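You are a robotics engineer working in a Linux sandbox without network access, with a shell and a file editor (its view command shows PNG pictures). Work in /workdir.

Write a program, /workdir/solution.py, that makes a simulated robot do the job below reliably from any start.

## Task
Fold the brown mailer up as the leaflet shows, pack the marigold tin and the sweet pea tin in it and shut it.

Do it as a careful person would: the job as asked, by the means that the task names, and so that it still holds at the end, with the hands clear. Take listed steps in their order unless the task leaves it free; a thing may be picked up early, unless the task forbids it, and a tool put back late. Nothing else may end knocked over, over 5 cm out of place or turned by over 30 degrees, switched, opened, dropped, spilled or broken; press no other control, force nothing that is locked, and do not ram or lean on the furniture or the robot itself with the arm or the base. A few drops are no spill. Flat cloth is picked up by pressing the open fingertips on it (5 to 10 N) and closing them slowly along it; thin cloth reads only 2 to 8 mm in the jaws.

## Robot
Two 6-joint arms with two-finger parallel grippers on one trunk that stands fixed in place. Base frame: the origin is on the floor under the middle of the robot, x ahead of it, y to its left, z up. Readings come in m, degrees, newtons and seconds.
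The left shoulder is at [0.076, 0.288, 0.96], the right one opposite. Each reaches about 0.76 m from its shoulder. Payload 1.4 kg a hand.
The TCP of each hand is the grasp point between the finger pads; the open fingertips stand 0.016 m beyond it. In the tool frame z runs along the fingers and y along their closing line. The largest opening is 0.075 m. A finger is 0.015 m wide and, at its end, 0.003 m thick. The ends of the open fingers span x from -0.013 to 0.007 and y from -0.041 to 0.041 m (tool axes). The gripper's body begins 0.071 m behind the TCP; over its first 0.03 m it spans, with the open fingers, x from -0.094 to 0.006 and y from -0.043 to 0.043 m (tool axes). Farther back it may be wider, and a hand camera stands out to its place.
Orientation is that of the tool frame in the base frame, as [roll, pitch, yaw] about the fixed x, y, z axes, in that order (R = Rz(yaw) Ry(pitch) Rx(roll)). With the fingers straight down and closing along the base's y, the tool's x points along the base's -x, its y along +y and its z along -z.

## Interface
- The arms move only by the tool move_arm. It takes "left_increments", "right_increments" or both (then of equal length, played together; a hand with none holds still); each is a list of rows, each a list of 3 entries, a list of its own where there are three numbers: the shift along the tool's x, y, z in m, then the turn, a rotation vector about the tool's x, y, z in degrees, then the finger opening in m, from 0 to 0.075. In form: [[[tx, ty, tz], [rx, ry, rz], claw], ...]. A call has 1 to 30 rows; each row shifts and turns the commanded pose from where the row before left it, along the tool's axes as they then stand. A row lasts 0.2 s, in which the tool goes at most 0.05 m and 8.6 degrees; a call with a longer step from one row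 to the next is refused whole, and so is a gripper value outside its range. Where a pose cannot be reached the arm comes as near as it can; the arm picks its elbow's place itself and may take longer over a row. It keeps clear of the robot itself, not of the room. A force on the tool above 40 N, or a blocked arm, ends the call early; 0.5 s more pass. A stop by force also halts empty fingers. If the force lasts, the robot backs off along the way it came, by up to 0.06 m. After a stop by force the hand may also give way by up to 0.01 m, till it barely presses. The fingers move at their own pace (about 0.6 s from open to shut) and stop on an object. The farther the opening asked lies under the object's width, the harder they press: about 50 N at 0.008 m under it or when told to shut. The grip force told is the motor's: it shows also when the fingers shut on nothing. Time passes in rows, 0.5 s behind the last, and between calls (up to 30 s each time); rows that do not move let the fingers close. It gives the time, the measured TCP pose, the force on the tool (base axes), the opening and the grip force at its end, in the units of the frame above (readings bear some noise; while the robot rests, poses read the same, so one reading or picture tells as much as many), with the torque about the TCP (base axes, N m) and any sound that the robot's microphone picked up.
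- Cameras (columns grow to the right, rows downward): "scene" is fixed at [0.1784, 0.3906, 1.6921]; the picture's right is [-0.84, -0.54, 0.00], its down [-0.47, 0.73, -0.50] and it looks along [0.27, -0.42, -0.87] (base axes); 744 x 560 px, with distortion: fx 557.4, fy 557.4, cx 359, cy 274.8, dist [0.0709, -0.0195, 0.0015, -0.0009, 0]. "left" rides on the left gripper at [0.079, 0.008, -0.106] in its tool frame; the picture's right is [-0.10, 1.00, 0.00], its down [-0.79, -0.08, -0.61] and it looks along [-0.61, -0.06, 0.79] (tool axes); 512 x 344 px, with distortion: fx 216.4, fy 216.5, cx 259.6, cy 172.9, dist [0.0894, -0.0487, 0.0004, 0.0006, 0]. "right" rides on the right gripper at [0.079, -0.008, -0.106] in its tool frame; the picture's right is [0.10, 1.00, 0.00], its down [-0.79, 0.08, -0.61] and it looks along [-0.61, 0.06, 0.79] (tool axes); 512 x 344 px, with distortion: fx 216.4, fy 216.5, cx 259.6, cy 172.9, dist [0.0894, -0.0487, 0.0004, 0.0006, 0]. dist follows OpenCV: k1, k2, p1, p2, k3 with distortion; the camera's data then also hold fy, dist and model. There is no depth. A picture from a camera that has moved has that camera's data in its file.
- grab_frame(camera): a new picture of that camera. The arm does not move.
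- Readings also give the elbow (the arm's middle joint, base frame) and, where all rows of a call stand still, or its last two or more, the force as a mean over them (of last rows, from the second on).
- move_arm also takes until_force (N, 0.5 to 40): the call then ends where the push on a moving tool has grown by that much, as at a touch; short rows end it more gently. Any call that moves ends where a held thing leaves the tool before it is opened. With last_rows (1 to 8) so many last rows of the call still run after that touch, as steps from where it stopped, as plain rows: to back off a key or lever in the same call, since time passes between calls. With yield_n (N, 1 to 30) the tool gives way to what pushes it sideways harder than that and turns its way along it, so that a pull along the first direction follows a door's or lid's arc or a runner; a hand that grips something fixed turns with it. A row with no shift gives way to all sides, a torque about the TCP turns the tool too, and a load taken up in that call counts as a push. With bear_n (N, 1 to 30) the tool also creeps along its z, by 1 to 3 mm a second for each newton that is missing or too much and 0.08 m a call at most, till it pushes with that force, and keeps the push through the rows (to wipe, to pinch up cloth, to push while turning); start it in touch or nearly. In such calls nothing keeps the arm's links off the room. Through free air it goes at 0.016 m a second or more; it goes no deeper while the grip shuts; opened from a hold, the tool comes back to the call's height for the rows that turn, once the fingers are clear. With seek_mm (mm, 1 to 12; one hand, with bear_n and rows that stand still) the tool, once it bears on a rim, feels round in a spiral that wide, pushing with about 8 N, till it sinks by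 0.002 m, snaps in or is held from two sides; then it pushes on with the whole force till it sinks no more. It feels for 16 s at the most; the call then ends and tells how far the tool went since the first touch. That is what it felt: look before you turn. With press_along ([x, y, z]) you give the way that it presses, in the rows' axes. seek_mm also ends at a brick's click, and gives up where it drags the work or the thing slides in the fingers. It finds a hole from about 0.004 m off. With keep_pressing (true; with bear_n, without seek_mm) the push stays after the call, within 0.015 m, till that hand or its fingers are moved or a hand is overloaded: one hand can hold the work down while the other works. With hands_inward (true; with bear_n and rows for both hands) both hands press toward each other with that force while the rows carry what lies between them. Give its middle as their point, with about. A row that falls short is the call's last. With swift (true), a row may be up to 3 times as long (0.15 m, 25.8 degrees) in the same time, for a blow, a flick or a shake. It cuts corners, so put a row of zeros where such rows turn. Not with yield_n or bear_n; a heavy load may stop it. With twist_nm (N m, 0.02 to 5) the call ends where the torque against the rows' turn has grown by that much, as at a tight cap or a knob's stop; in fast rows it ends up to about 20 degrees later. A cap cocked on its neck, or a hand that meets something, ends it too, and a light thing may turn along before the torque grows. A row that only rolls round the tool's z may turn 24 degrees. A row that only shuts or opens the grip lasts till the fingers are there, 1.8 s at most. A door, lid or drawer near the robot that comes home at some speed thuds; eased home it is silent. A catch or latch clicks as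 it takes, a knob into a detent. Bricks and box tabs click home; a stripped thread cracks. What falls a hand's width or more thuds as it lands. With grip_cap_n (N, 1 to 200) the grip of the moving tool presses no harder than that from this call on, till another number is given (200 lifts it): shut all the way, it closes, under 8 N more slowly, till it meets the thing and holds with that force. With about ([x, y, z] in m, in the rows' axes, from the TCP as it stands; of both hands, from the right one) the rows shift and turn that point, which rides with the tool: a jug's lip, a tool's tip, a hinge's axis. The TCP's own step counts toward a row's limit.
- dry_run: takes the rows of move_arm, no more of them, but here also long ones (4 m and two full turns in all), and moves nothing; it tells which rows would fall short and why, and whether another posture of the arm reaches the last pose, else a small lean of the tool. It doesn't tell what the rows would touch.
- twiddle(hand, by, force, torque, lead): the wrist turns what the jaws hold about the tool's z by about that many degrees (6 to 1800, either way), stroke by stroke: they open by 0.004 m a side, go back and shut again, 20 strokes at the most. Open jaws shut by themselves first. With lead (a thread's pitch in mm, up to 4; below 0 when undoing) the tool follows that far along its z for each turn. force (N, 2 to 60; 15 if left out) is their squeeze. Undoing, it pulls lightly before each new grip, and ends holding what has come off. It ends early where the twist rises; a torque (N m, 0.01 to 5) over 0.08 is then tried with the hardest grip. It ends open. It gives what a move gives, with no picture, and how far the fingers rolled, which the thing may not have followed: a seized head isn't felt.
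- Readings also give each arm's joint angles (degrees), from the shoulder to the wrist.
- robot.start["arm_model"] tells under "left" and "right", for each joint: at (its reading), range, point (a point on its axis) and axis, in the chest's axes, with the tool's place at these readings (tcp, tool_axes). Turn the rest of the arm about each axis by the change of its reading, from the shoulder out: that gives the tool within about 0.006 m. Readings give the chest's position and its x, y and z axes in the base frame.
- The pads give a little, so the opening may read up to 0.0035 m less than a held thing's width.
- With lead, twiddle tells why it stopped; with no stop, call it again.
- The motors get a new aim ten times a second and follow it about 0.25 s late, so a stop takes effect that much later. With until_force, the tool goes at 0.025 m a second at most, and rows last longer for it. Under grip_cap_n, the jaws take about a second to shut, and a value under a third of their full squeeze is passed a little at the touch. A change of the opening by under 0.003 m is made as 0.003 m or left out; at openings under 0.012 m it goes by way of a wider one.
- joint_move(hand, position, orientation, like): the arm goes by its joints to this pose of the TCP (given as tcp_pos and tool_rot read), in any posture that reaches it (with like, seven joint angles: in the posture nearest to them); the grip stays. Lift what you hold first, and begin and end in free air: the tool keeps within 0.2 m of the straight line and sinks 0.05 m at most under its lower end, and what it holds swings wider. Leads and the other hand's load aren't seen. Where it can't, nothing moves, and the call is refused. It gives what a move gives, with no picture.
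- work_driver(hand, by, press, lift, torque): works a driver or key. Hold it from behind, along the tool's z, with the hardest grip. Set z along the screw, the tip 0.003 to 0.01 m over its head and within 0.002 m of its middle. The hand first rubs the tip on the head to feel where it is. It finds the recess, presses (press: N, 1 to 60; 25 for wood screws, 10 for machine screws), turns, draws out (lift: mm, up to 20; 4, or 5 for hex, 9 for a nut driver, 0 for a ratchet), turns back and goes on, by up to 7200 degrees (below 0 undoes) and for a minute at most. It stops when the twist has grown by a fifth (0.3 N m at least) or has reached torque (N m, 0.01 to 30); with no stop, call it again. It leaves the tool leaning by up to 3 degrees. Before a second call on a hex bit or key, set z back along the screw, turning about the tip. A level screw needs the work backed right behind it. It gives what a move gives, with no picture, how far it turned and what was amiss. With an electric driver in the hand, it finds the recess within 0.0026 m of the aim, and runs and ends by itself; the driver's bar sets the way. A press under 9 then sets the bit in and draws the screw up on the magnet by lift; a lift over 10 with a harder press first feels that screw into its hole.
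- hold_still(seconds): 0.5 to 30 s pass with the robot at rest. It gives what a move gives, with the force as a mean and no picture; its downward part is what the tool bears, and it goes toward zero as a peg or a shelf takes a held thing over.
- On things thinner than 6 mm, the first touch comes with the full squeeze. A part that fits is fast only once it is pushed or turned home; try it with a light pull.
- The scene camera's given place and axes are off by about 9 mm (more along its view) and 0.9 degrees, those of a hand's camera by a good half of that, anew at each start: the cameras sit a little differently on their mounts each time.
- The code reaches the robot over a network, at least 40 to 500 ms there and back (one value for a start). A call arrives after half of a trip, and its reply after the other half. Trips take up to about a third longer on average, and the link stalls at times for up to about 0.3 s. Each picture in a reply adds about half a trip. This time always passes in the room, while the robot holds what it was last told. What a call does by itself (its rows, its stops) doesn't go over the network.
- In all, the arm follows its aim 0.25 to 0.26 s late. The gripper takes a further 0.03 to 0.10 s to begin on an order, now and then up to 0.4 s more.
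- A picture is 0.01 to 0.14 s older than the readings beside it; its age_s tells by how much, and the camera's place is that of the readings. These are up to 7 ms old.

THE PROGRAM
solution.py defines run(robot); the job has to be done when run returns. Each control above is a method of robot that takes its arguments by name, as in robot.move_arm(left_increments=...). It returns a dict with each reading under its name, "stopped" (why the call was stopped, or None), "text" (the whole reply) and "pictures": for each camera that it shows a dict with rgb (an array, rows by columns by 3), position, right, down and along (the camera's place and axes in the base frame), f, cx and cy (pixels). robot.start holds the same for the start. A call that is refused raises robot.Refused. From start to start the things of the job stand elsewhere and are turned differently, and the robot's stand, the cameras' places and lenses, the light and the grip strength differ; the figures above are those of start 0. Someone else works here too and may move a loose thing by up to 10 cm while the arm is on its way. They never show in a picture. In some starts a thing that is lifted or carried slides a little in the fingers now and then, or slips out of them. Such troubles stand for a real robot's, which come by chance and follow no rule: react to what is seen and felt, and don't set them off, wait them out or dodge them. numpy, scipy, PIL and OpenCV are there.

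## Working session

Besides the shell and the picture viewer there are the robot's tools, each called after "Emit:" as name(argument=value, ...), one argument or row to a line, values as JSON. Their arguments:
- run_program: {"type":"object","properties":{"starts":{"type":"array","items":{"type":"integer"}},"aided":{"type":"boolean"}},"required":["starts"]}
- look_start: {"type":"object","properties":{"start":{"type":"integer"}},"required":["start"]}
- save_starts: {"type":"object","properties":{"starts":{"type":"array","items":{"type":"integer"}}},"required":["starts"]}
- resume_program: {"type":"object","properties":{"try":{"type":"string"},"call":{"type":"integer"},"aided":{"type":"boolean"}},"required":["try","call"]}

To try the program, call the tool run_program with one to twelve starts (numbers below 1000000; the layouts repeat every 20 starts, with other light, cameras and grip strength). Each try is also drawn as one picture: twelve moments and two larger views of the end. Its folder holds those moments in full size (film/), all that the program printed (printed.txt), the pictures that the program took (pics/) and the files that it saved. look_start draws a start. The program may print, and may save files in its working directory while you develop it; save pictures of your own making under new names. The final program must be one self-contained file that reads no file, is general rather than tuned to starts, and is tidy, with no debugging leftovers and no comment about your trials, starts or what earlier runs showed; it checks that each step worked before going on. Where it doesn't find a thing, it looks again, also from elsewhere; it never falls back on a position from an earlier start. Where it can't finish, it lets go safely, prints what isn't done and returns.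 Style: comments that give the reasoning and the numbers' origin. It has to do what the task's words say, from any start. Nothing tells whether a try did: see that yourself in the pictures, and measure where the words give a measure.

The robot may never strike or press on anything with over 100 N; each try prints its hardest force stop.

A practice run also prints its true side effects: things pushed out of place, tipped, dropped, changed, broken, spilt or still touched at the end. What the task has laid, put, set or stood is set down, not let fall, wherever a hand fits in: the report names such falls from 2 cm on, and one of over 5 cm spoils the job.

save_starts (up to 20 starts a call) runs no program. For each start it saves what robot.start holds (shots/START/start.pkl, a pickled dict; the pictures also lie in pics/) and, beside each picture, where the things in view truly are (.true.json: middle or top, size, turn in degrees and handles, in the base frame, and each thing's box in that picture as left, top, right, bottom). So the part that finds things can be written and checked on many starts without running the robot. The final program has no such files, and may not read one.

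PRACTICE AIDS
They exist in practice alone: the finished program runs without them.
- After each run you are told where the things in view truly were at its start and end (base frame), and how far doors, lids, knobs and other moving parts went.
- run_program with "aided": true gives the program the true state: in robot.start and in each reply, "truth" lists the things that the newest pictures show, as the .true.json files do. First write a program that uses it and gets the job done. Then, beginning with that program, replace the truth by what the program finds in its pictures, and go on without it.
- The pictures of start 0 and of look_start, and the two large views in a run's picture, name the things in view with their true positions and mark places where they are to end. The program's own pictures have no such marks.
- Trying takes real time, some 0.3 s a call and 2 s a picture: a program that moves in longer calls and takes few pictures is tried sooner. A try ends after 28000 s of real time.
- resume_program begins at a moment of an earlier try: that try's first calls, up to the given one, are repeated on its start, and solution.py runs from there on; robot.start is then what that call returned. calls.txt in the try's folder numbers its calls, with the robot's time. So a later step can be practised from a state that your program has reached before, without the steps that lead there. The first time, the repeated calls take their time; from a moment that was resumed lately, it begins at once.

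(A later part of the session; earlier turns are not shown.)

```bash
cd /workdir/src; cat b_arm.py
```

```text
JOINTS = [0, 1, 3, 4, 5, 6]     # the third of the seven readings is a dummy without range


class Chain:
    """An arm's kinematics, from the model that the robot hands over."""

    def __init__(self, start, hand):
        model = start["arm_model"][hand]
        chest = pose(1000 * np.array(start["chest position"]), np.array(start["chest axes"]).T)
        self.home = np.array(model["at"])[JOINTS]
        self.limits = np.array(model["range"])[JOINTS] + [4, -4]      # the robot stops some degrees short
        self.points = apply(chest, 1000 * np.array(model["point"])[JOINTS])
        self.axes = np.array([unit(chest[:3, :3] @ a) for a in np.array(model["axis"])[JOINTS]])
        axes = Rotation.from_matrix(chest[:3, :3] @ np.array(model["tool_axes"]).T).as_matrix()
        self.tool = pose(apply(chest, 1000 * np.array(model["tcp"])), axes)
        T, points, axes = self.links(vec(0, 0, 0, 0, 90, 0))      # the arm stretched straight up
        self.upright = np.array(points)
        self.sense = axes[0][2]         # the left arm counts its first, fifth and sixth joint the other way round
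        self.wrist = apply(inverse(T), vec(*self.upright[5, :2], self.upright[4, 2]))

    def links(self, q):
        """The tool's pose, and a point and the direction of each joint's axis."""
        R, p, points, axes = np.eye(3), np.zeros(3), [], []
        for point, axis, angle in zip(self.points, self.axes, np.moveaxis(q - self.home, -1, 0)):
            points.append(R @ point + p)
            axes.append(R @ axis)
            R = R @ turn(axis, angle)
            p = points[-1] - R @ point
        return pose(p, R) @ self.tool, points, axes

    def forward(self, q):
        return self.links(q)[0]

    def jacobian(self, q):
        """The tool's pose, and its shift (mm) and turn (degrees) per degree of each joint."""
        T, points, axes = self.links(q)
        return T, np.vstack([np.radians(np.cross(axes, T[:3, 3] - points)).T, np.transpose(axes)])

    def rough(self, poses):
        """Joint angles for many poses at once, in closed form, and how many degrees the elbow is from straight."""
        foot, shoulder, elbow, forearm, wrist = self.upright[:5]
        R = poses[..., :3, :3]
        x, y, z = np.moveaxis(poses[..., :3, 3] + R @ self.wrist - vec(*foot[:2], shoulder[2]), -1, 0)
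        heading = angle_of(x, y)
        across = R[..., 1, :] * cos(heading)[..., None] - R[..., 0, :] * sin(heading)[..., None]
        pitch = angle_of(R[..., 2, 2], R[..., 0, 2] * cos(heading) + R[..., 1, 2] * sin(heading)) % 360
        out = np.hypot(x, y) - (shoulder - foot)[0] - (wrist - forearm)[2] * sin(pitch)
        up = z - (wrist - forearm)[2] * cos(pitch)
        a, b = np.linalg.norm(elbow - shoulder), np.linalg.norm(forearm - elbow)
        stretch = (out ** 2 + up ** 2 - a * a - b * b) / (2 * a * b)
        bend = np.degrees(np.arccos(np.clip(stretch, -1, 1)))
        q2 = angle_of(up, out) - angle_of(a + b * cos(bend), b * sin(bend))
        q3 = bend - angle_of((forearm - elbow)[2], (forearm - elbow)[0])
        side, roll = -np.degrees(np.arcsin(np.clip(across[..., 2], -1, 1))), angle_of(across[..., 1], across[..., 0])
        q = np.stack([self.sense * heading, q2, q3, pitch - q2 - q3, 90 + self.sense * side, self.sense * roll], -1)
        return q, bend - 100 * np.maximum(stretch - 1, 0)

    def balls(self, poses):
        """Middles of the balls round wrist and forearm. The wrist's motors stand out in the arm's plane, not the hand's."""
        wrist = poses[..., :3, 3] + poses[..., :3, :3] @ self.wrist
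        ahead = (wrist - self.upright[0]) * [1, 1, 0]
        ahead /= np.linalg.norm(ahead, axis=-1, keepdims=True)
        pitch = angle_of(poses[..., 2, 2], (poses[..., :3, 2] * ahead).sum(-1))[..., None]
        along, outward = sin(pitch) * ahead + cos(pitch) * Z, sin(pitch) * Z - cos(pitch) * ahead
        foot, shoulder, top = self.upright[:3]
        lift = self.rough(poses)[0][..., 1:2]
        elbow = vec(*foot[:2], shoulder[2]) + (shoulder - foot)[0] * ahead + (top - shoulder)[2] * (sin(lift) * ahead + cos(lift) * Z)
        forearm = np.linspace(wrist - 74 * along, elbow, 5)
        return np.stack([wrist + 45 * outward, wrist + 78 * outward, *forearm], -2)

    def solve(self, goal, q, limits=(-360, 360)):
        """Joint angles for a pose, and by how much they miss it (a degree counts as 3 mm)."""
        weight = vec(1, 1, 1, 3, 3, 3)
        for _ in range(50):
            T, J = self.jacobian(q)
            miss = difference(T, goal) * weight
            if np.linalg.norm(miss) < 0.02:
                break
            J = J * weight[:, None]
            step = np.linalg.solve(J.T @ J + 0.005 * np.eye(6), J.T @ miss)
            q = np.clip(q + step * min(1, 20 / abs(step).max()), *limits)
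        return q, np.linalg.norm(miss)


def halt_in(reply):
    """Why a move has ended early, if it has."""
    return reply["stopped"] or next((text for key, text in reply.items() if "out of reach" in key), None)


class Arm:
    """One arm, moved by where its fingers truly are.

    Each joint is a spring behind a dead band of friction. So the command leads every joint by that
    dead band in the way it has to go, and further by the wind-up that a wanted push takes.
    """

    STIFFNESS = np.radians(vec(80, 80, 80, 10, 10, 10))     # N m per degree: read torque over lag

    def __init__(self, robot, hand):
        self.robot, self.hand = robot, hand
        self.chain = Chain(robot.start, hand)
        self.offset = np.zeros(6)       # true joint angles less the read ones
        self.clicks, self.partner = 0, None
        self.read(robot.start)
        self.take_command(self.told)
        self.unsure = True
        self.lead = {way: way * vec(0.2, 0.7, 0.5, 0.3, 0.35, 0.4) for way in (-1, 1)}
        self.opening = 75.0
        self.extra = 0.0
        self.load = np.zeros((0, 3))    # points of a carried thing, in the tool's frame
        self.mount = self.given_mount = inverse(self.told) @ camera_pose(robot.start["pictures"][hand])

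    def read(self, reply):
        get = lambda name: np.array(reply[f"{self.hand}_{name}"], float)
        told = pose(1000 * get("tcp_pos"), Rotation.from_euler("xyz", get("tool_rot"), degrees=True).as_matrix())
        self.q = self.chain.solve(told, get("joint angles")[JOINTS])[0]      # finer than the joints' readings
        self.told = told
        self.clicks += str(reply.get("heard")).count("click")
        self.force, self.torque = get("wrist_force"), get("torque")
        self.gap, self.grip = 1000 * float(get("opening")), float(get("grasp_force"))

    def pose(self):
        return self.chain.forward(self.q + self.offset)

    def goal(self):
        return self.chain.forward(self.aim + self.offset)

    def joints_for(self, T, near):
        q, miss = self.chain.solve(T, near + self.offset, self.chain.limits.T + self.offset)
        return q - self.offset, miss

    def slack(self, poses):
        """Degrees that the tightest joint has to spare at each pose; nearness to the robot's beam counts alike."""
        q, bend = self.chain.rough(poses)
        q = q - self.offset
        slack = np.minimum(np.minimum(q - self.chain.limits[:, 0], self.chain.limits[:, 1] - q).min(1), (bend - 20) / 2)
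        rearmost = lambda poses: (poses[:, 0, :3] @ HAND_CORNERS.T).min(1) + poses[:, 0, 3]
        near = (slack > -10) & (rearmost(poses) < BEAM + 60)
        slack[near] = np.minimum(slack[near], (rearmost(self.chain.forward(q[near])) - BEAM) / 2)   # it guards the read pose
        return slack

    def parts(self, with_camera):
        """The arm as convex parts, as they hide things in a picture."""
        T, joints, _ = self.chain.links(self.q + self.offset)
        spine = np.vstack([np.linspace(a, b, 8) for a, b in zip(joints[:4], joints[1:5])])
        links = [np.vstack([a + 52 * SPHERE, b + 52 * SPHERE]) for a, b in zip(spine, spine[1:])]
        return links + [apply(T, part) for part in hand_parts(self.gap)[:None if with_camera else -1]]

    def balls_in(self, frame, T):
        return apply(inverse(frame), self.chain.balls(frame @ T))

    def command_for(self, q, push):
        lead = np.where(self.way > 0, self.lead[1], self.lead[-1]) * abs(self.way)
        J = self.chain.jacobian(q)[1]
        torque = np.degrees(J[:3].T) @ push[:3] / 1000 + J[3:].T @ push[3:]
        return self.chain.forward(q + lead + torque / self.STIFFNESS)

    def orders_to(self, T, gap, force, step, swing):
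        """The (command, opening) pairs that lead to a pose where the fingertips exert a force."""
        orders, last = [], self.goal()
        push = np.r_[force, np.cross(16 * T[:3, 2], force) / 1000]
        count = max(pieces(last, T, step + 0.05, swing + 0.05), int(np.linalg.norm(push - self.push) / 3))
        for k in range(1, count + 1):
            q, miss = self.joints_for(nudge(last, difference(last, T) * k / count), self.aim)
            if miss > 2:
                raise Trouble(f"the {self.hand} arm cannot reach its place")
            self.way = np.where(abs(q - self.aim) > 0.03, np.sign(q - self.aim), self.way)
            self.aim = q
            between = float(self.opening + (gap - self.opening) * k / count)
            orders.append((self.command_for(q, self.push + (push - self.push) * k / count), between))
        self.opening, self.push = float(gap), push
        return orders

    def move(self, path, opening=None, force=(0, 0, 0), step=30, swing=7, free=False, **options):
        """Follows poses in rows of at most `step` and `swing`; `opening` and `force` may be given per pose."""
        path, before = [path] if isinstance(path, np.ndarray) else path, self.q
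        openings = np.broadcast_to(self.opening if opening is None else opening, len(path))
        stations = zip(path, openings, np.broadcast_to(force, (len(path), 3)))
        self.send([order for station in stations for order in self.orders_to(*station, step, swing)], options, min(45, 1.3 * step))
        if free:
            self.learn(before)

    def move_together(self, stations):
        """Moves this arm and the other in step; each station gives a (pose, force) for either."""
        arms, rows = (self, self.partner), []
        for station in stations:
            ways = [(arm.command, arm.orders_to(T, arm.opening, force, 45, 8)[-1][0]) for arm, (T, force) in zip(arms, station)]
            count = max(pieces(*way, 20, 5) for way in ways)
            rows += [[arm.row_to(nudge(a, difference(a, b) * k / count), arm.opening) for arm, (a, b) in zip(arms, ways)]
                     for k in range(1, count + 1)]
        for k in range(0, len(rows), 30):
            reply = self.robot.move_arm(**{f"{arm.hand}_increments": list(own) for arm, own in zip(arms, zip(*rows[k:k + 30]))})
            for arm in arms:
                arm.read(reply)
            if halt_in(reply):
                for arm in arms:
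                    arm.take_command(arm.told)
                    arm.unsure = True
                raise Trouble(f"the arms stopped: {halt_in(reply)}")

    def row_to(self, T, gap):
        row, self.command = inverse(self.command) @ T, T
        return [(row[:3, 3] / 1000).tolist(), to_rotvec(row[:3, :3]).tolist(), gap / 1000]

    def posture(self, T):
        q, miss = self.joints_for(T, self.chain.rough(T)[0] - self.offset)
        if miss > 1:
            raise Trouble(f"the {self.hand} arm cannot reach its place")
        return q

    def between(self, first, last):
        """Poses along a move by the joints, which stay within their ranges on the way."""
        count = int(abs(last - first).max() / 4) + 1
        return [self.chain.forward(self.offset + q) for q in np.linspace(first, last, count + 1)[1:]]

    def travel(self, T, opening=None):
        self.move(self.between(self.aim, self.posture(T)), opening, step=45, swing=8, free=True)

    def send(self, orders, options, step=45):
        """Plays (command, opening) pairs as rows, within the 50 mm and 8.6 degrees that a row may have."""
        for _ in range(len(orders) // 10 + 5):
            orders = [(nudge(a, difference(a, b) * k / count), gap)
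                      for a, (b, gap) in zip([self.command] + [T for T, _ in orders], orders)
                      for count in [pieces(a, b, step, 8)] for k in range(1, count + 1)]
            rows = [self.row_to(*order) for order in orders[:30]]
            reply = self.robot.move_arm(**{f"{self.hand}_increments": rows}, **options)
            self.read(reply)
            halt = halt_in(reply)
            # Card that gives way between the fingers is reported as a lost thing; that is no reason to stop.
            lost = re.search(r"row (\d+).*left the tool", halt or "")
            if reply["stopped"]:
                self.partner.recover(reply)
            if halt:
                self.command, self.unsure = self.told, True
                if not lost:
                    break
            orders = orders[int(lost[1]) - 1 if lost else 30:]
            if not orders:
                return
        self.take_command(self.command)
        raise Trouble(f"the {self.hand} arm stopped: {halt}")

    def recover(self, reply):
        """A stop of the other arm also sets this one's command to where it is, which ends a push; so push anew."""
        self.read(reply)
        wanted, self.command, self.unsure = self.command, self.told, True
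        if self.push.any():
            self.send([(wanted, self.opening)], {}, 15)
        else:
            self.take_command(self.told)

    def take_command(self, T):
        self.command, self.aim = T, self.chain.solve(T, self.q)[0]
        self.way, self.push = np.zeros(6), np.zeros(6)

    def make_sure(self):
        """A stop leaves the command only roughly known; a move by the joints, in free air, sets it exactly."""
        if self.unsure:
            T = self.chain.forward(self.aim)
            angles = Rotation.from_matrix(T[:3, :3]).as_euler("xyz", degrees=True)
            self.read(self.robot.joint_move(hand=self.hand, position=(T[:3, 3] / 1000).tolist(),
                                            orientation=angles.tolist(), like=np.insert(self.aim, 2, 0).tolist()))
            self.take_command(T)
            self.unsure = False

    def learn(self, before):
        """After a move through free air, what a joint trails its command by is its dead band."""
        lag = self.chain.solve(self.command, self.q)[0] - self.q
        for k in np.nonzero((self.q - before) * self.way > 0.1)[0]:
            self.adapt(k, 0.6 * (lag[k] - self.lead[int(self.way[k])][k]))

    def adapt(self, joint, change):
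        """Friction and sag account for 1.2 degrees at most; more would mean that the hand has met something."""
        lead = self.lead[int(self.way[joint])]
        lead[joint] = np.clip(lead[joint] + change, -1.2, 1.2)

    def settle(self, tolerance=0.8):
        """In free air, leads the joints that are still off the rest of their way."""
        for _ in range(4):
            miss = difference(self.pose(), self.goal())
            if np.linalg.norm(miss[:3]) < tolerance and np.linalg.norm(miss[3:]) < tolerance / 2:
                return
            off = self.aim - self.q
            self.way = np.where(abs(off) > 0.04, np.sign(off), 0)
            self.send([(self.command_for(self.aim, self.push), self.opening)], {})
            for k in np.nonzero(self.way)[0]:
                self.adapt(k, 0.8 * (self.aim[k] - self.q[k]))
```

```bash
cd /workdir/src; cat f_plan.py
```

```text
class Thing:
    """Something that stands on the table, as a block with rounded corners, whose sides may lean back."""

    def __init__(self, place, half, radius, height, lean=0):
        self.place, self.half, self.radius, self.height, self.lean = place, half, radius, height, lean

    def beside(self, points):
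        local = (points[..., :2] - self.place[:2, 3]) @ self.place[:2, :2]
        out = abs(local) - self.half
        return np.linalg.norm(np.maximum(out, 0), axis=-1) + np.minimum(out.max(-1), 0) - self.radius

    def distance(self, points):
        up = points[..., 2] - TABLE
        return np.maximum(self.beside(points) + self.lean * up, up - self.height)


def room_among(things, poses, points):
    """For each pose, how far the points that ride on it stay from all things, up to 40 mm."""
    room, middle = np.full(len(poses), 40.0), (points.min(0) + points.max(0)) / 2
    for thing in things:
        size = np.linalg.norm(points - middle, axis=1).max()
        near = thing.distance(poses[:, :3, :3] @ middle + poses[:, :3, 3]) < size + 40
        placed_points = points @ poses[near, :3, :3].transpose(0, 2, 1) + poses[near, None, :3, 3]
        room[near] = np.minimum(room[near], thing.distance(placed_points).min(1))
    return room


def arm_room(things, arm, poses, gap):
    """The same for a hand with its wrist and forearm."""
    balls = arm.chain.balls(poses)
    return np.min([room_among(things, poses, hand_points(gap, 3))] +
                  [(thing.distance(balls) - BALLS).min(1) for thing in things], 0)


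class Key:
    """A moment of a stroke, in the box's frame: the middle between the fingertips and how the hand is swung
    about it, the opening, the force to exert, the fold angles by then, and whether the tips touch anything.
    A stroke that slides the box also says how far that has `moved` by then."""

    def __init__(self, point, swing=np.eye(3), gap=0, force=(0, 0, 0), angles=None, touching=True, moved=np.eye(4)):
        self.frame, self.gap, self.force = moved @ pose(point, swing), gap, vec(*force)
        self.angles, self.touching, self.moved = angles or {}, touching, moved

    def in_the_way(self, points, T):
        """The points that the hand, at pose T, is not meant to touch: not those at its tips or between its jaws."""
        if not self.touching:
            return points
        x, y, z = ((points - T[:3, 3]) @ T[:3, :3]).T
        at_tips = x ** 2 + (abs(y) - self.gap / 2) ** 2 + (z - 16) ** 2 < 17 ** 2
        return points[~(at_tips | (0 < self.gap < 15) & (abs(y) < 11) & (z > -60))]


def grasp(R, shift=(0, 0, 0)):
    """The tool's pose in a key's frame, set so that the lowest corner of the 10 x 5 mm tips is on its level."""
    return pose(shift + (5 * abs(R[2, 0]) + 2.3 * abs(R[2, 1])) * Z - 16 * R[:, 2], R)


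def leanings(out, leans, cost=0.15, shifts=((0, 0, 0),)):
    """Grasps that close along `out`, each with its cost: the less it leans, the better."""
    least = min(map(np.linalg.norm, shifts))
    return [(grasp(jaws(out, 0, lean, spin), shift), cost * abs(lean) + 0.03 * (np.linalg.norm(shift) - least))
            for lean in leans for spin in (0, 180) for shift in shifts]


def pointings(tilts, shifts=((0, 0, 0),), cost=0.1):
    """Grasps for shut fingers that only press, and so may come from any side."""
    return [(grasp(jaws(turn(Z, way) @ X, tilt, 0, spin), shift), cost * tilt + 0.03 * np.linalg.norm(shift))
            for tilt in tilts for way in range(0, 360, 15 if tilt else 45) for spin in range(0, 360 if tilt else 45, 45)
            for shift in shifts]


NO_GO = -99.0


def merit_of(slack, room):
    """Up to 12 degrees of slack in the joints and 12 mm of room count; under 1 and 3 it is not tried."""
    return np.where((slack >= 1) & (room >= 3), np.minimum(slack, 12) + np.minimum(room, 12) - 12, NO_GO)


class Stroke:
    """What a hand does in one go: named runs of keys, and the grasps that might do for them."""

    def __init__(self, grasps, **runs):
        self.grasps, self.costs = np.array([G for G, _ in grasps]), np.array([cost for _, cost in grasps])
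        self.runs = runs
        self.keys = [key for run in runs.values() for key in run]
        self.checked = self.keys[:1] + [key for run in runs.values() for key in run[(len(run) - 1) % 3::3]]

    def among(self, angles):
        """Notes where the card stands at each key, given the folds that the stroke leaves alone."""
        cards, rims = ([apply(key.moved, card_points({**angles, **key.angles}, points)) for key in self.checked]
                       for points in (GRIDS, RIMS))
        self.raised = [points[points[:, 2] > 4] for points in cards]      # what lies flat counts as table
        self.rim = thinned(np.vstack(rims), 8)
        return self

    def reach(self, arm, boxes, bench, usable, keys):
        """The slack and the room among other things, for each place of the box and each usable grasp."""
        slack, room = np.full((2, len(boxes), len(self.grasps)), NO_GO)
        place, which = np.nonzero(np.broadcast_to(usable, slack.shape))
        least, roll = np.full(len(place), 99.0), None
        for key in keys:
            poses = boxes[place] @ key.frame @ self.grasps[which]
            now, before, roll = arm.slack(poses), roll, arm.chain.rough(poses)[0][:, 5]
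            if before is not None:
                now[abs(roll - before) > 150] = NO_GO       # the roll would jump from one end of its range to the other
            if key.touching and key.frame[2, 3] < 4:
                now[poses[:, 0, 3] < bench.edge + 15 + key.gap / 2] = NO_GO     # there is no table under the tips
            least = np.minimum(least, now)
            place, which, roll, least = (part[least >= 1] for part in (place, which, roll, least))
        slack[place, which], room[place, which] = least, 40
        for key in self.checked:
            around = arm_room(bench.things.values(), arm, boxes[place] @ key.frame @ self.grasps[which], key.gap)
            room[place, which] = np.minimum(room[place, which], around - 6)     # their places are less sure
            place, which = (part[around >= 9] for part in (place, which))
        return slack, room

    def room(self, G, arm=None, box=None, busy=()):
        """How far a grasp keeps from card and table, and from `busy`: what the other hand's work sweeps."""
        least = 12
        if any(hand_clearance(self.keys[2].frame @ G, 0, points[::15]) < 3 for points in busy):      # a quick first test
            return 0
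        for key, points in zip(self.checked, self.raised):
            T = key.frame @ G
            points = key.in_the_way(np.vstack([points, *(busy if key.touching else ())]), T)
            least = min(least, hand_clearance(T, key.gap, points), apply(T, HAND_CORNERS[:-1])[:, 2].min())
            if arm:
                least = min(least, wrist_clearance(arm.balls_in(box, T), points, 0))
            if least < 3:
                break
        return least

    def chart(self, arms, boxes, bench):
        """For each arm, the merit of the best grasp at each of many places of the box."""
        card = np.array([self.room(G) for G in self.grasps])
        found = [self.reach(arm, boxes, bench, card >= 3, self.checked) for arm in arms]
        return [(merit_of(slack, np.minimum(room, card)) - self.costs).max(1) for slack, room in found]

    def choose(self, arm, box, bench, busy=(), shy=0):
        """The best grasp at one place, with its merit. `shy` is a cost per mm for keeping toward the other arm."""
        (slack,), (room,) = self.reach(arm, box[None], bench, True, self.keys)
        toward = arm.chain.sense * (box @ self.keys[-1].frame @ self.grasps @ vec(0, 0, -120, 1))[:, 1]
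        shyness = shy * (toward - toward.min())
        bound, best, chosen = merit_of(slack, room) - self.costs - shyness, NO_GO, (NO_GO, None)
        for k in np.argsort(-bound):
            if bound[k] <= best + 0.5:
                break
            merit = merit_of(slack[k], min(room[k], self.room(self.grasps[k], arm, box, busy))) - self.costs[k]
            if merit - shyness[k] > best:
                best, chosen = merit - shyness[k], (merit, self.grasps[k])
        return chosen

    def swept(self, arm, box, G):
        """All that the arm and the card pass through."""
        return thinned(np.vstack(self.raised + [arm_points(key.frame @ G, key.gap, arm.balls_in(box, key.frame @ G))
                                                for key in self.checked]))


class Step:
    """A part of the job that is done with the box in one place: one hand's stroke, while the other may hold.
    If the box cannot be moved afterwards, the place has to suit the step that comes `then` as well."""

    def __init__(self, angles, stroke, hold=None, hands=("left", "right"), then=None):
        self.stroke, self.hold, self.hands, self.then = stroke.among(angles), hold and hold.among(angles), hands, then

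    def chart(self, boxes, bench):
        """A quick rating of many places. The holding hand is only asked to be able to reach the floor."""
        arms, merits = [bench.arms[hand] for hand in self.hands], np.full(len(boxes), NO_GO)
        free = bench.margin(boxes, self.stroke.rim) > 15
        ratings = self.stroke.chart(arms, boxes[free], bench)
        for arm, rating in zip(arms, ratings) if self.hold else ():
            far = np.linalg.norm(boxes[free, :2, 3] - arm.partner.chain.points[0, :2], axis=1)
            rating -= np.interp(far, (480, 620, 680), (0, 6, 99))
        merits[free] = np.max(ratings, 0)
        return np.minimum(merits, self.then.chart(boxes, bench)) if self.then else merits

    def plan(self, box, bench, margin=6):
        """(merit, grip for the stroke, grip for the holding hand) at one place, or None."""
        plans, following = [], self.then.plan(box, bench) if self.then else (np.inf,)
        if not following or bench.margin(box[None], self.stroke.rim)[0] <= margin:
            return None
        for arm in map(bench.arms.get, self.hands):
            tried = None
            for shy in (0, 0.04, 0.2):
                merit, G = self.stroke.choose(arm, box, bench, shy=shy)
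                if G is None or np.array_equal(G, tried):
                    continue
                grip, tried = Grip(bench, arm, self.stroke, G), G
                if not self.hold:
                    plans.append((min(merit, following[0]), grip, None))
                    break
                held, H = self.hold.choose(arm.partner, box, bench, [self.stroke.swept(arm, box, G)])
                if H is not None:
                    plans.append((min(merit, held + 6), grip, Grip(bench, arm.partner, self.hold, H)))
                if held > 0:
                    break
        return max(plans, key=lambda plan: plan[0], default=None)
```

```bash
cd /workdir/src; cat g_strokes.py i_steps.py
```

```text
FRONT, BACK = -Y, Y
# The flaps that are prised off the table: a point of the free edge, the way out over it, and how far off the crease is.
PRISED = {"left inner": ((-193, 0), -X, 50.3), "right inner": ((193, 0), X, 50.3),
          "front": ((25, -105.4), FRONT, 51.9), "tuck": ((0, 257), BACK, 47.2)}


def side_of(name):
    return 1 if name.startswith("right") else -1


def tilted(out, tilt):
    return turn(np.cross(Z, out), tilt)


def blend(table, count):
    """Rows of numbers filled in evenly, `count` steps from each given row to the next."""
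    table = np.array(table, float)
    return [row for a, b in zip(table, table[1:]) for row in np.linspace(a, b, count + 1)[1:]]


def prise_key(name, notches, reach, tilt, height=CARD, press=0, **more):
    """The jaws so many notches wider than a flap, the outer tip `reach` beyond its edge, then tilted about the inner tip."""
    edge, out, length = PRISED[name]
    gap, swing = length + notches * NOTCH, tilted(out, tilt)
    pivot = vec(*edge, height) + (reach - gap - FINGER) * out
    return Key(pivot + swing @ out * (gap / 2 + FINGER), swing, gap, -press * Z, **more)


def prise_roll(name, notches):
    return [prise_key(name, notches, 0, -angle, press=16, angles={name: angle}) for angle in (5, 21, 37)]


def prise_stroke(name):
    """Starts a flap that lies flat. One fingertip presses the card at the crease, the other stands on the table
    and is shut against the flap's edge; then the hand rolls about the crease and friction carries the edge up.
    From 37 degrees the flap sinks back to about 13. The hand lands 3 degrees tilted, as the outer tip stands lower."""
    key, up = partial(prise_key, name, 7), dict(angles={name: 14})
    return Stroke(leanings(PRISED[name][1], range(-24, 25, 6), 0.3), above=[key(7, 3, 45, touching=False)],
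                  near=[key(7, 3, 10)], land=[key(7, 3, press=22)], roll=prise_roll(name, 0),
                  away=[key(19, -37, press=4, **up), key(19, -37, 12, **up), key(19, -18, 50, **up)])


def hold_stroke(spot, shifts):
    """Shut fingertips press the floor on the table, hard enough for some 7 N of friction."""
    above = [Key(spot + 75 * Z, touching=False)]
    return Stroke(pointings(range(0, 56, 11), shifts), above=above, near=[Key(spot + 10 * Z)],
                  press=[Key(spot), Key(spot + CARD * Z, force=-12 * Z)], away=[Key(spot + 10 * Z)] + above)


def wedge_runs(edge, out):
    """Shut fingers, laid low, slide under an edge that has been prised up."""
    key = lambda reach, height, **more: Key(edge + reach * out + (height + 2.4) * Z, tilted(out, WEDGE), **more)
    return dict(above=[key(16, 45, touching=False)], near=[key(12, 8), key(7, 0.5)], under=[key(-5, 0.5)])


def wall_key(name, out, along, radius, angle, tilt, pushing=True, **others):
    """A fingertip on the outer face of the front or back wall."""
    angles = {name: angle, **others}
    point, way = on_panel(name, angles, along, out[1] * (53.5 + radius), FINGER)
    # The crease takes about 50 N mm to start and twice that when folded right over; past 140 degrees
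    # the flat ears meet the side flaps and have to be bent back as well.
    torque = 45 + 0.35 * angle + 7.5 * max(angle - 138, 0)
    return Key(point, tilted(out, tilt), force=pushing * way * torque / radius, angles=angles)


def overfold_runs(name, out, along, first, others=lambda angle: {}):
    """Card springs back by up to 66 degrees, so a wall that is to stand has to go to about 150."""
    key = lambda angle, pushing: wall_key(name, out, along, 41, angle, 50, pushing, **others(angle))
    stands = {name: 91, **others(91), **{f'{side} {name} ear': -30 for side in ('left', 'right')}}
    back = [key(a, False) for a in np.linspace(155, 70, 9)]
    for left in back[-3:]:
        left.angles = stands
    clear = vec(along, 0, 0) + 90 * out
    return dict(over=[key(a, True) for a in np.linspace(first, 165, 13)], back=back,
                away=[Key(clear + h * Z, tilted(out, 50), angles=stands, touching=False) for h in (40, 70)])


def front_stroke():
    along = 25      # beside the notch
    rise = [wall_key("front", FRONT, along, *row) for row in blend([(47, 5, WEDGE), (46, 35, WEDGE), (42, 65, 50)], 4)]
    return Stroke(leanings(FRONT, range(-30, 31, 10)), **wedge_runs(vec(along, -105.4, 0), FRONT), rise=rise,
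                  **overfold_runs("front", FRONT, along, 72))


def back_stroke():
    """The back wall has no free edge. So the fingertip lifts the tuck's edge, and slides down under lid and
    wall as these get steep enough to make room for the hand."""
    rise = []
    for v, back, lid, tuck in blend([(252, 0, 0, 12), (250, 16, 15, 15), (200, 24, 22, 12), (155, 46, 21, 12),
                                     (97, 66, 8, 12)], 5):
        angles = dict(back=back, lid=lid, tuck=tuck)
        point, way = on_panel("tuck" if v > 209.8 else "lid" if v > 105.4 else "back", angles, 0, v, FINGER)
        rise.append(Key(point, tilted(BACK, WEDGE), force=way * (60 + 0.35 * back) / (v - 53.5), angles=angles))
    # In the end the lid comes to lie on the hand that holds the floor, and gives a little there.
    lid = lambda angle: dict(lid=np.clip(132 - angle, -33, 6), tuck=np.clip(140 - angle, -14, 11))
    return Stroke(leanings(BACK, range(-30, 31, 10)), **wedge_runs(vec(0, 257, 0), BACK), rise=rise,
                  **overfold_runs("back", BACK, 0, 72, lid))


def ear_stroke(name, angles):
    """A fingertip sweeps the ear round its upright crease, and so far on that it springs back to square.

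    It pushes low down and leans away from the ear: a push higher up would tip the wall in and jam the ear on the
    side flap. Behind, the hand has to come in under the lid's wing, and turns along to bring its wide side past it.
    """
    side, wall = side_of(name), -1 if "front" in name else 1

    def key(radius, angle, now, torque=0, height=None, **more):
        turned = max(angle, 0)
        height = np.interp(angle, (-40, 0, 70, 150), (20, 10, 10, 22)) if height is None else height
        point, way = on_panel(name, {**angles, name: angle}, side * (83.4 + radius), wall * (53.5 + height), 5)
        heading, tilt = (17 - 0.43 * turned, 42 + 0.08 * turned) if wall > 0 else (0.3 * turned - 35, 35)
        swing = turn(Z, side * heading) @ tilted(side * X, tilt)
        return Key(point, swing, force=way * torque / radius, angles={name: now}, **more)

    rest = angles.get(name, 0)
    return Stroke(leanings(side * X, range(-10, 11, 5), 0.2) if wall > 0 else pointings((0, 8), cost=0.3),
                  above=[key(42, rest - 22, rest, height=72, touching=False)],
                  near=[key(40, rest - 22, rest, touching=False)],
                  over=[key(38, a, a + 10, 15 + 0.15 * a) for a in np.linspace(rest, 155, 15)],
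                  back=[key(38, a, max(a + 10, 85)) for a in np.linspace(140, 55, 7)],
                  away=[key(55, 50, 85, height=h, touching=False) for h in (30, 75)])


def side_angles(side, outer, top, inner):
    """Once a side flap is upright, it holds the ears square, and they hold the front and back wall."""
    held = dict.fromkeys(("front", "back", f"{side} front ear", f"{side} back ear"), 90) if outer >= 90 else {}
    return {**held, f"{side} outer": min(outer, 90), f"{side} top": top, f"{side} inner": inner}


def flap_key(side, radius, outer, top, inner, tilt, gap=0, off=0, **more):
    """The inner fingertip on the side flap's last panel, or `off` it."""
    out, angles = side_of(side) * X, side_angles(side, outer, top, inner)
    point, way = on_panel(f"{side} inner", {**angles, f"{side} outer": outer}, out[0] * (142.7 + radius), 0, 1.2 + off)
    swing, force = tilted(out, tilt), (off == 0) * way * (35 + 0.25 * inner) / radius
    return Key(point + swing @ out * (gap + FINGER) / 2, swing, gap, force, angles, **more)


def side_grasps(side):
    return leanings(side_of(side) * X, range(-48, 49, 6), 0.1, [(0, v, 0) for v in (-20, -10, 0, 10, 20)])


def flap_stroke(side):
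    """Raises the side flap until the outer wall stands against the ears. Let go, it sinks back to about 50 degrees."""
    out, sunk = side_of(side) * X, (50, 14, 14)
    rise = blend([(45, 0, 0, 12, WEDGE), (44, 25, 6, 17, WEDGE), (42, 60, 16, 26, 45), (38, 95, 30, 30, 30)], 5)
    return Stroke(side_grasps(side), **wedge_runs(193 * out, out), rise=[flap_key(side, *row) for row in rise],
                  back=[flap_key(side, *row, off=2) for row in blend([rise[-1], (35, *sunk, 35)], 5)],
                  away=[flap_key(side, r, *sunk, 35, off=25, touching=False) for r in (35, 60)])


def roll_stroke(side, angles):
    """The inner of two open fingers rolls the flap over the ears. The jaws come down astride the wall, which takes
    the inner wall down. Shut lightly and slid down the wall, they drag its tabs into the floor's slots."""
    out, now = side_of(side) * X, np.minimum([angles[f"{side} {part}"] for part in ("outer", "top", "inner")], (88, 28, 24))

    def astride(height, gap, top, inner, down=0):
        """The outer finger lies along the wall's outer face, at u = 86.5."""
        return Key((86.5 - gap / 2) * out + height * Z, gap=gap, force=-down * Z, angles=side_angles(side, 90, top, inner))

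    over = blend([(27, *now, 30), (27, 92, 28, 24, 20), (27, 92, 48, 42, 5), (28, 92, 58, 52, 0)], 5)
    done = side_angles(side, 90, 90, 90)
    return Stroke(side_grasps(side), above=[flap_key(side, 70, *now, 30, 46, 25, touching=False)],
                  near=[flap_key(side, 27, *now, 30, 46, 18, touching=False)],
                  over=[flap_key(side, *row, 46) for row in over],
                  down=[astride(32, 40, 66, 62, 2), astride(15, 37, 74, 70, 2)],
                  shut=[astride(h, gap, 94 - 0.55 * gap, 94.5 - 0.65 * gap) for h, gap in ((15, 27), (24, 17), (27, 7))],
                  home=[astride(h, 6.5, 90, 90, down) for h, down in ((25, 10), (21, 14))],
                  away=[Key(83.3 * out + h * Z, gap=30, angles=done, touching=h < 50) for h in (22, 75)])


def wing_stroke(side, angles):
    """The front one of two open fingers sweeps the wing round, low down so that the lid does not fold instead.
    Then the other finger is behind the lid, and the jaws fold the wing right over."""
    name, sign, lid = f"{side} wing", side_of(side), angles["lid"]

    def key(fold, radius, gap, give=0, height=44, off=0, **more):
        folds = {"back": 90, "lid": lid + give, name: fold}
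        point, way = on_panel(name, folds, sign * (78 + radius), 105.4 + height, 1.5 + off)
        force = (off == 0 and fold < 135) * way * (35 + 0.2 * fold) / radius
        return Key(point + (gap + FINGER) / 2 * BACK, gap=gap, force=force, angles=folds, **more)

    rest = angles.get(name, 0)
    sweep = blend([(rest, 28, 48, 0, 36), (max(rest, 35), 30, 48, 14, 38), (max(rest, 65), 32, 48, 12, 42),
                   (100, 31, 48, 4, 44), (125, 29, 42, 0, 44)], 3)
    shut = [key(fold, 28, gap) for fold, gap in ((140, 22), (160, 12), (172, 6))]
    away = [Key(vec(sign * u, 40, w), gap=70, angles={name: 95}, touching=u < 120) for u, w in ((62, 92), (100, 105), (135, 135))]
    above, near = (key(rest, 28, 48, 0, 36, 18, touching=False) for _ in range(2))
    above.frame[:3, 3] += 40 * sign * X + 30 * Z
    return Stroke(leanings(BACK, [sign * lean for lean in range(-80, -49, 5)], 0), above=[above], near=[near],
                  sweep=[key(*row) for row in sweep], shut=shut, away=away)


def tuck_stroke(angles):
    """The jaws take the tuck by its faces and bend it to 105 degrees. It must not go further: it is the tuck's
    spring against the front wall that keeps the lid shut. The lid is bent back meanwhile, which spares the wrist
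    a wide swing and leaves room for packing."""
    def key(lid, tuck, radius=31, gap=CARD, **more):
        folds = dict(back=90, lid=lid, tuck=tuck)
        T = panel_poses(folds)["tuck"]
        return Key(apply(T, (0, 209.8 + radius, CARD / 2)), T[:3, :3] @ turn(X, -90), gap, angles=folds, **more)

    lid, tuck = angles["lid"], angles["tuck"]
    return Stroke(leanings(Y, range(-60, 61, 10), 0.05, [(u, 0, 0) for u in (-40, 0, 40)]),
                  above=[key(lid, tuck, 80, gap=55, touching=False)], near=[key(lid, tuck, gap=55)], shut=[key(lid, tuck)],
                  bend=[key(*row) for row in blend([(lid, tuck), (-62, 105)], 10)],
                  back=[key(*row) for row in blend([(-62, 105), (-29, 58)], 5)],
                  away=[key(-29, 58, r, gap=40, touching=r < 50) for r in (31, 80)])


def tin_stroke(spot, grasps, opening, lift):
    """Down to a tin's place and up again, with the fingertips at half its height."""
    key = lambda height: Key(spot + (TIN_HEIGHT / 2 + height) * Z, gap=opening, touching=False)
    return Stroke(grasps, above=[key(lift)], near=[key(30), key(8)], down=[key(0)], away=[key(0), key(30), key(lift)])


def tin_grasps(axes):
    """The pads' middles, 6 mm behind the tips, lie on the tin's axis."""
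    return [(grasp(R, 6 * R[:, 2] * [1, 1, 0]), 12 + 12 * R[2, 2]) for R in axes]


def tuck_key(lid, tuck, spare=6, off=0, **more):
    """The front finger on the tuck's outer face, or `off` it; the hand so tilted that the other is `spare` over the lid."""
    folds, gap, radius = dict(back=90, lid=lid, tuck=tuck), 38, 31
    point, way = on_panel("tuck", folds, 0, 209.8 + radius, 1 + off)
    swing = tilted(FRONT, np.degrees(np.arcsin((radius * sin(tuck) + spare) / gap)) + lid - 90)
    force = (off == 0) * way * np.clip(0.045 * (tuck - 55), 0, 2.3)
    return Key(point + swing @ BACK * gap / 2, swing, gap, force, folds, **more)


def lower_stroke(angles):
    """Folds the lid half down, so that it springs back to about 25 degrees and leaves room for a hand behind it."""
    def key(lid, tuck, off=0, **more):
        point = on_panel("tuck", dict(back=90, lid=lid, tuck=tuck), 0, 209.8 + 34, FINGER + off)[0]
        return Key(point, tilted(FRONT, 0.3 * (lid + tuck) - 14), angles=dict(lid=lid, tuck=tuck), **more)

    lid, tuck = angles["lid"], angles["tuck"]
    return Stroke(leanings(FRONT, range(-40, 41, 10), 0.1), above=[key(lid, tuck, 40, touching=False)],
                  near=[key(lid, tuck, 12, touching=False)], draw=[key(*row) for row in blend([(lid, tuck), (58, tuck + 12)], 10)],
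                  away=[key(a, tuck, off) for a, off in ((50, 2), (38, 2), (25, 4), (25, 45))])


def lid_stroke(angles):
    """The front one of two open fingers bends the tuck in while the other keeps the lid from rising; the tuck's edge
    clears the front wall from a bend of 102 degrees on. Once it is inside, the finger on top presses the lid home.

    At first the lid has to give way faster than the tuck, or the fingertip would slip toward the crease.
    """
    def on_top(lid, tilt, gap, off=0, down=0, **more):
        folds, swing = dict(back=90, lid=lid, tuck=180 - lid), tilted(FRONT, tilt)
        return Key(on_panel("lid", folds, 0, 195, off)[0] + swing @ FRONT * gap / 2, swing, gap, -down * Z, folds, **more)

    lid, tuck = angles["lid"], angles["tuck"]
    low = min(lid + 22, 53)
    draw = blend([(lid, tuck, 6), (low, tuck + 13, 5), (low + 2, 85, 3), (low + 4, 109, 0), (69, 109, 0)], 4)
    return Stroke(leanings(FRONT, range(-40, 41, 10), 0.1), above=[tuck_key(lid, tuck, off=40, touching=False)],
                  near=[tuck_key(lid, tuck, off=12, touching=False)], draw=[tuck_key(*row) for row in draw],
                  press=[on_top(69, 14, 38, 0, 1), on_top(72, 8, 50, 0, 1), on_top(81, 8, 50, 0, 3), on_top(90, 8, 50, 0, 5)],
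                  away=[on_top(90, 8, 50, off, touching=off < 50) for off in (0, 10, 60)])


def stop_stroke():
    """Shut fingertips stand against the back wall, so that the box cannot slide away from a push on the tuck."""
    key = lambda off, height, **more: Key(vec(0, 54.3 + off, height), **more)
    clear = [key(15, 35, touching=False), key(30, 70, touching=False)]
    return Stroke(pointings(range(11, 67, 11)), above=clear[1:], near=clear[:1], press=[key(3, 35)], away=clear)


def carry_stroke(way, sides=False):
    """The jaws take the front wall, or a finished side wall, by its faces, and slide the box along `way`,
    its poses in its present frame. With a way that goes nowhere they just hold it."""
    key = lambda height, moved=np.eye(4), gap=CARD, **more: Key((27 + height) * Z, gap=gap, moved=moved, **more)
    grasps = leanings(FRONT, range(-50, 51, 10), 0.1, [(u, -54, 0) for u in (-45, -25, 25, 45)])
    grasps += leanings(X, range(-50, 51, 10), 0.1, [(u, v, 0) for u in (-83, 83) for v in (-25, 0)]) * sides
    return Stroke(grasps, above=[key(55, gap=40, touching=False)], near=[key(0, gap=40)], shut=[key(0)],
                  slide=[key(3, T) for T in way[:-1]] + [key(0, way[-1])],
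                  away=[key(height, way[-1], gap=30, touching=height == 0) for height in (0, 55)])


def drag_stroke(way, spot):
    """Shut fingertips press the flat blank at a spot, and draw that along `way`, the blank's poses in its present frame.
    The hand does not turn along. The card's friction on the table is some 0.45 of the press."""
    key = lambda height, moved=np.eye(4), **more: Key(spot + height * Z, moved[:3, :3].T, moved=moved, **more)
    moves = np.diff([apply(T, spot) for T in [np.eye(4), *way]], axis=0)
    slide = [key(CARD, T, force=10 * (0.45 * move / max(np.linalg.norm(move), 2) - Z)) for T, move in zip(way, moves)]
    return Stroke(pointings((0, 12, 24)), above=[key(60, touching=False)], near=[key(10)], press=[key(CARD, force=-10 * Z)],
                  slide=slide, away=[key(h, way[-1]) for h in (CARD, 10, 60)])


def floor_hold(spots):
    return hold_stroke(vec(0, 0, 0), [(u, v, 0) for u, v in spots])


def prise_step(name, angles):
    return Step(angles, prise_stroke(name))


def wall_step(name, angles):
    stroke, clear = (front_stroke(), (5, 18)) if name == "front" else (back_stroke(), (-24, -36))
    return Step(angles, stroke, floor_hold(product((-35, 0, 35), clear)))


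def side_hold(side):
    return floor_hold((-side_of(side) * u, v) for u in (20, 45, 65) for v in (-15, 15))


def ear_step(name, angles):
    return Step(angles, ear_stroke(name, angles), side_hold(name))


def flap_step(side, angles):
    return Step(angles, flap_stroke(side), side_hold(side))


def roll_step(side, angles):
    return Step(angles, roll_stroke(side, angles), side_hold(side))


def wing_step(side, angles):
    return Step(angles, wing_stroke(side, angles), floor_hold((-side_of(side) * u, v) for u in (0, 25, 50) for v in (-25, 0)))


def tuck_step(angles):
    return Step(angles, tuck_stroke(angles), carry_stroke([np.eye(4)], sides=True))


def pack_step(spot, hand, angles):
    axes = [jaws(turn(Z, way) @ Y, 0, lean) for way in range(0, 360, 15) for lean in range(-27, 28, 9)]
    return Step(angles, tin_stroke(vec(*spot, CARD), tin_grasps(axes), 60, 66), hands=[hand])


def lower_step(angles):
    return Step(angles, lower_stroke(angles), then=lid_step({**angles, "lid": 26}))


def lid_step(angles):
    return Step(angles, lid_stroke(angles), stop_stroke())
```

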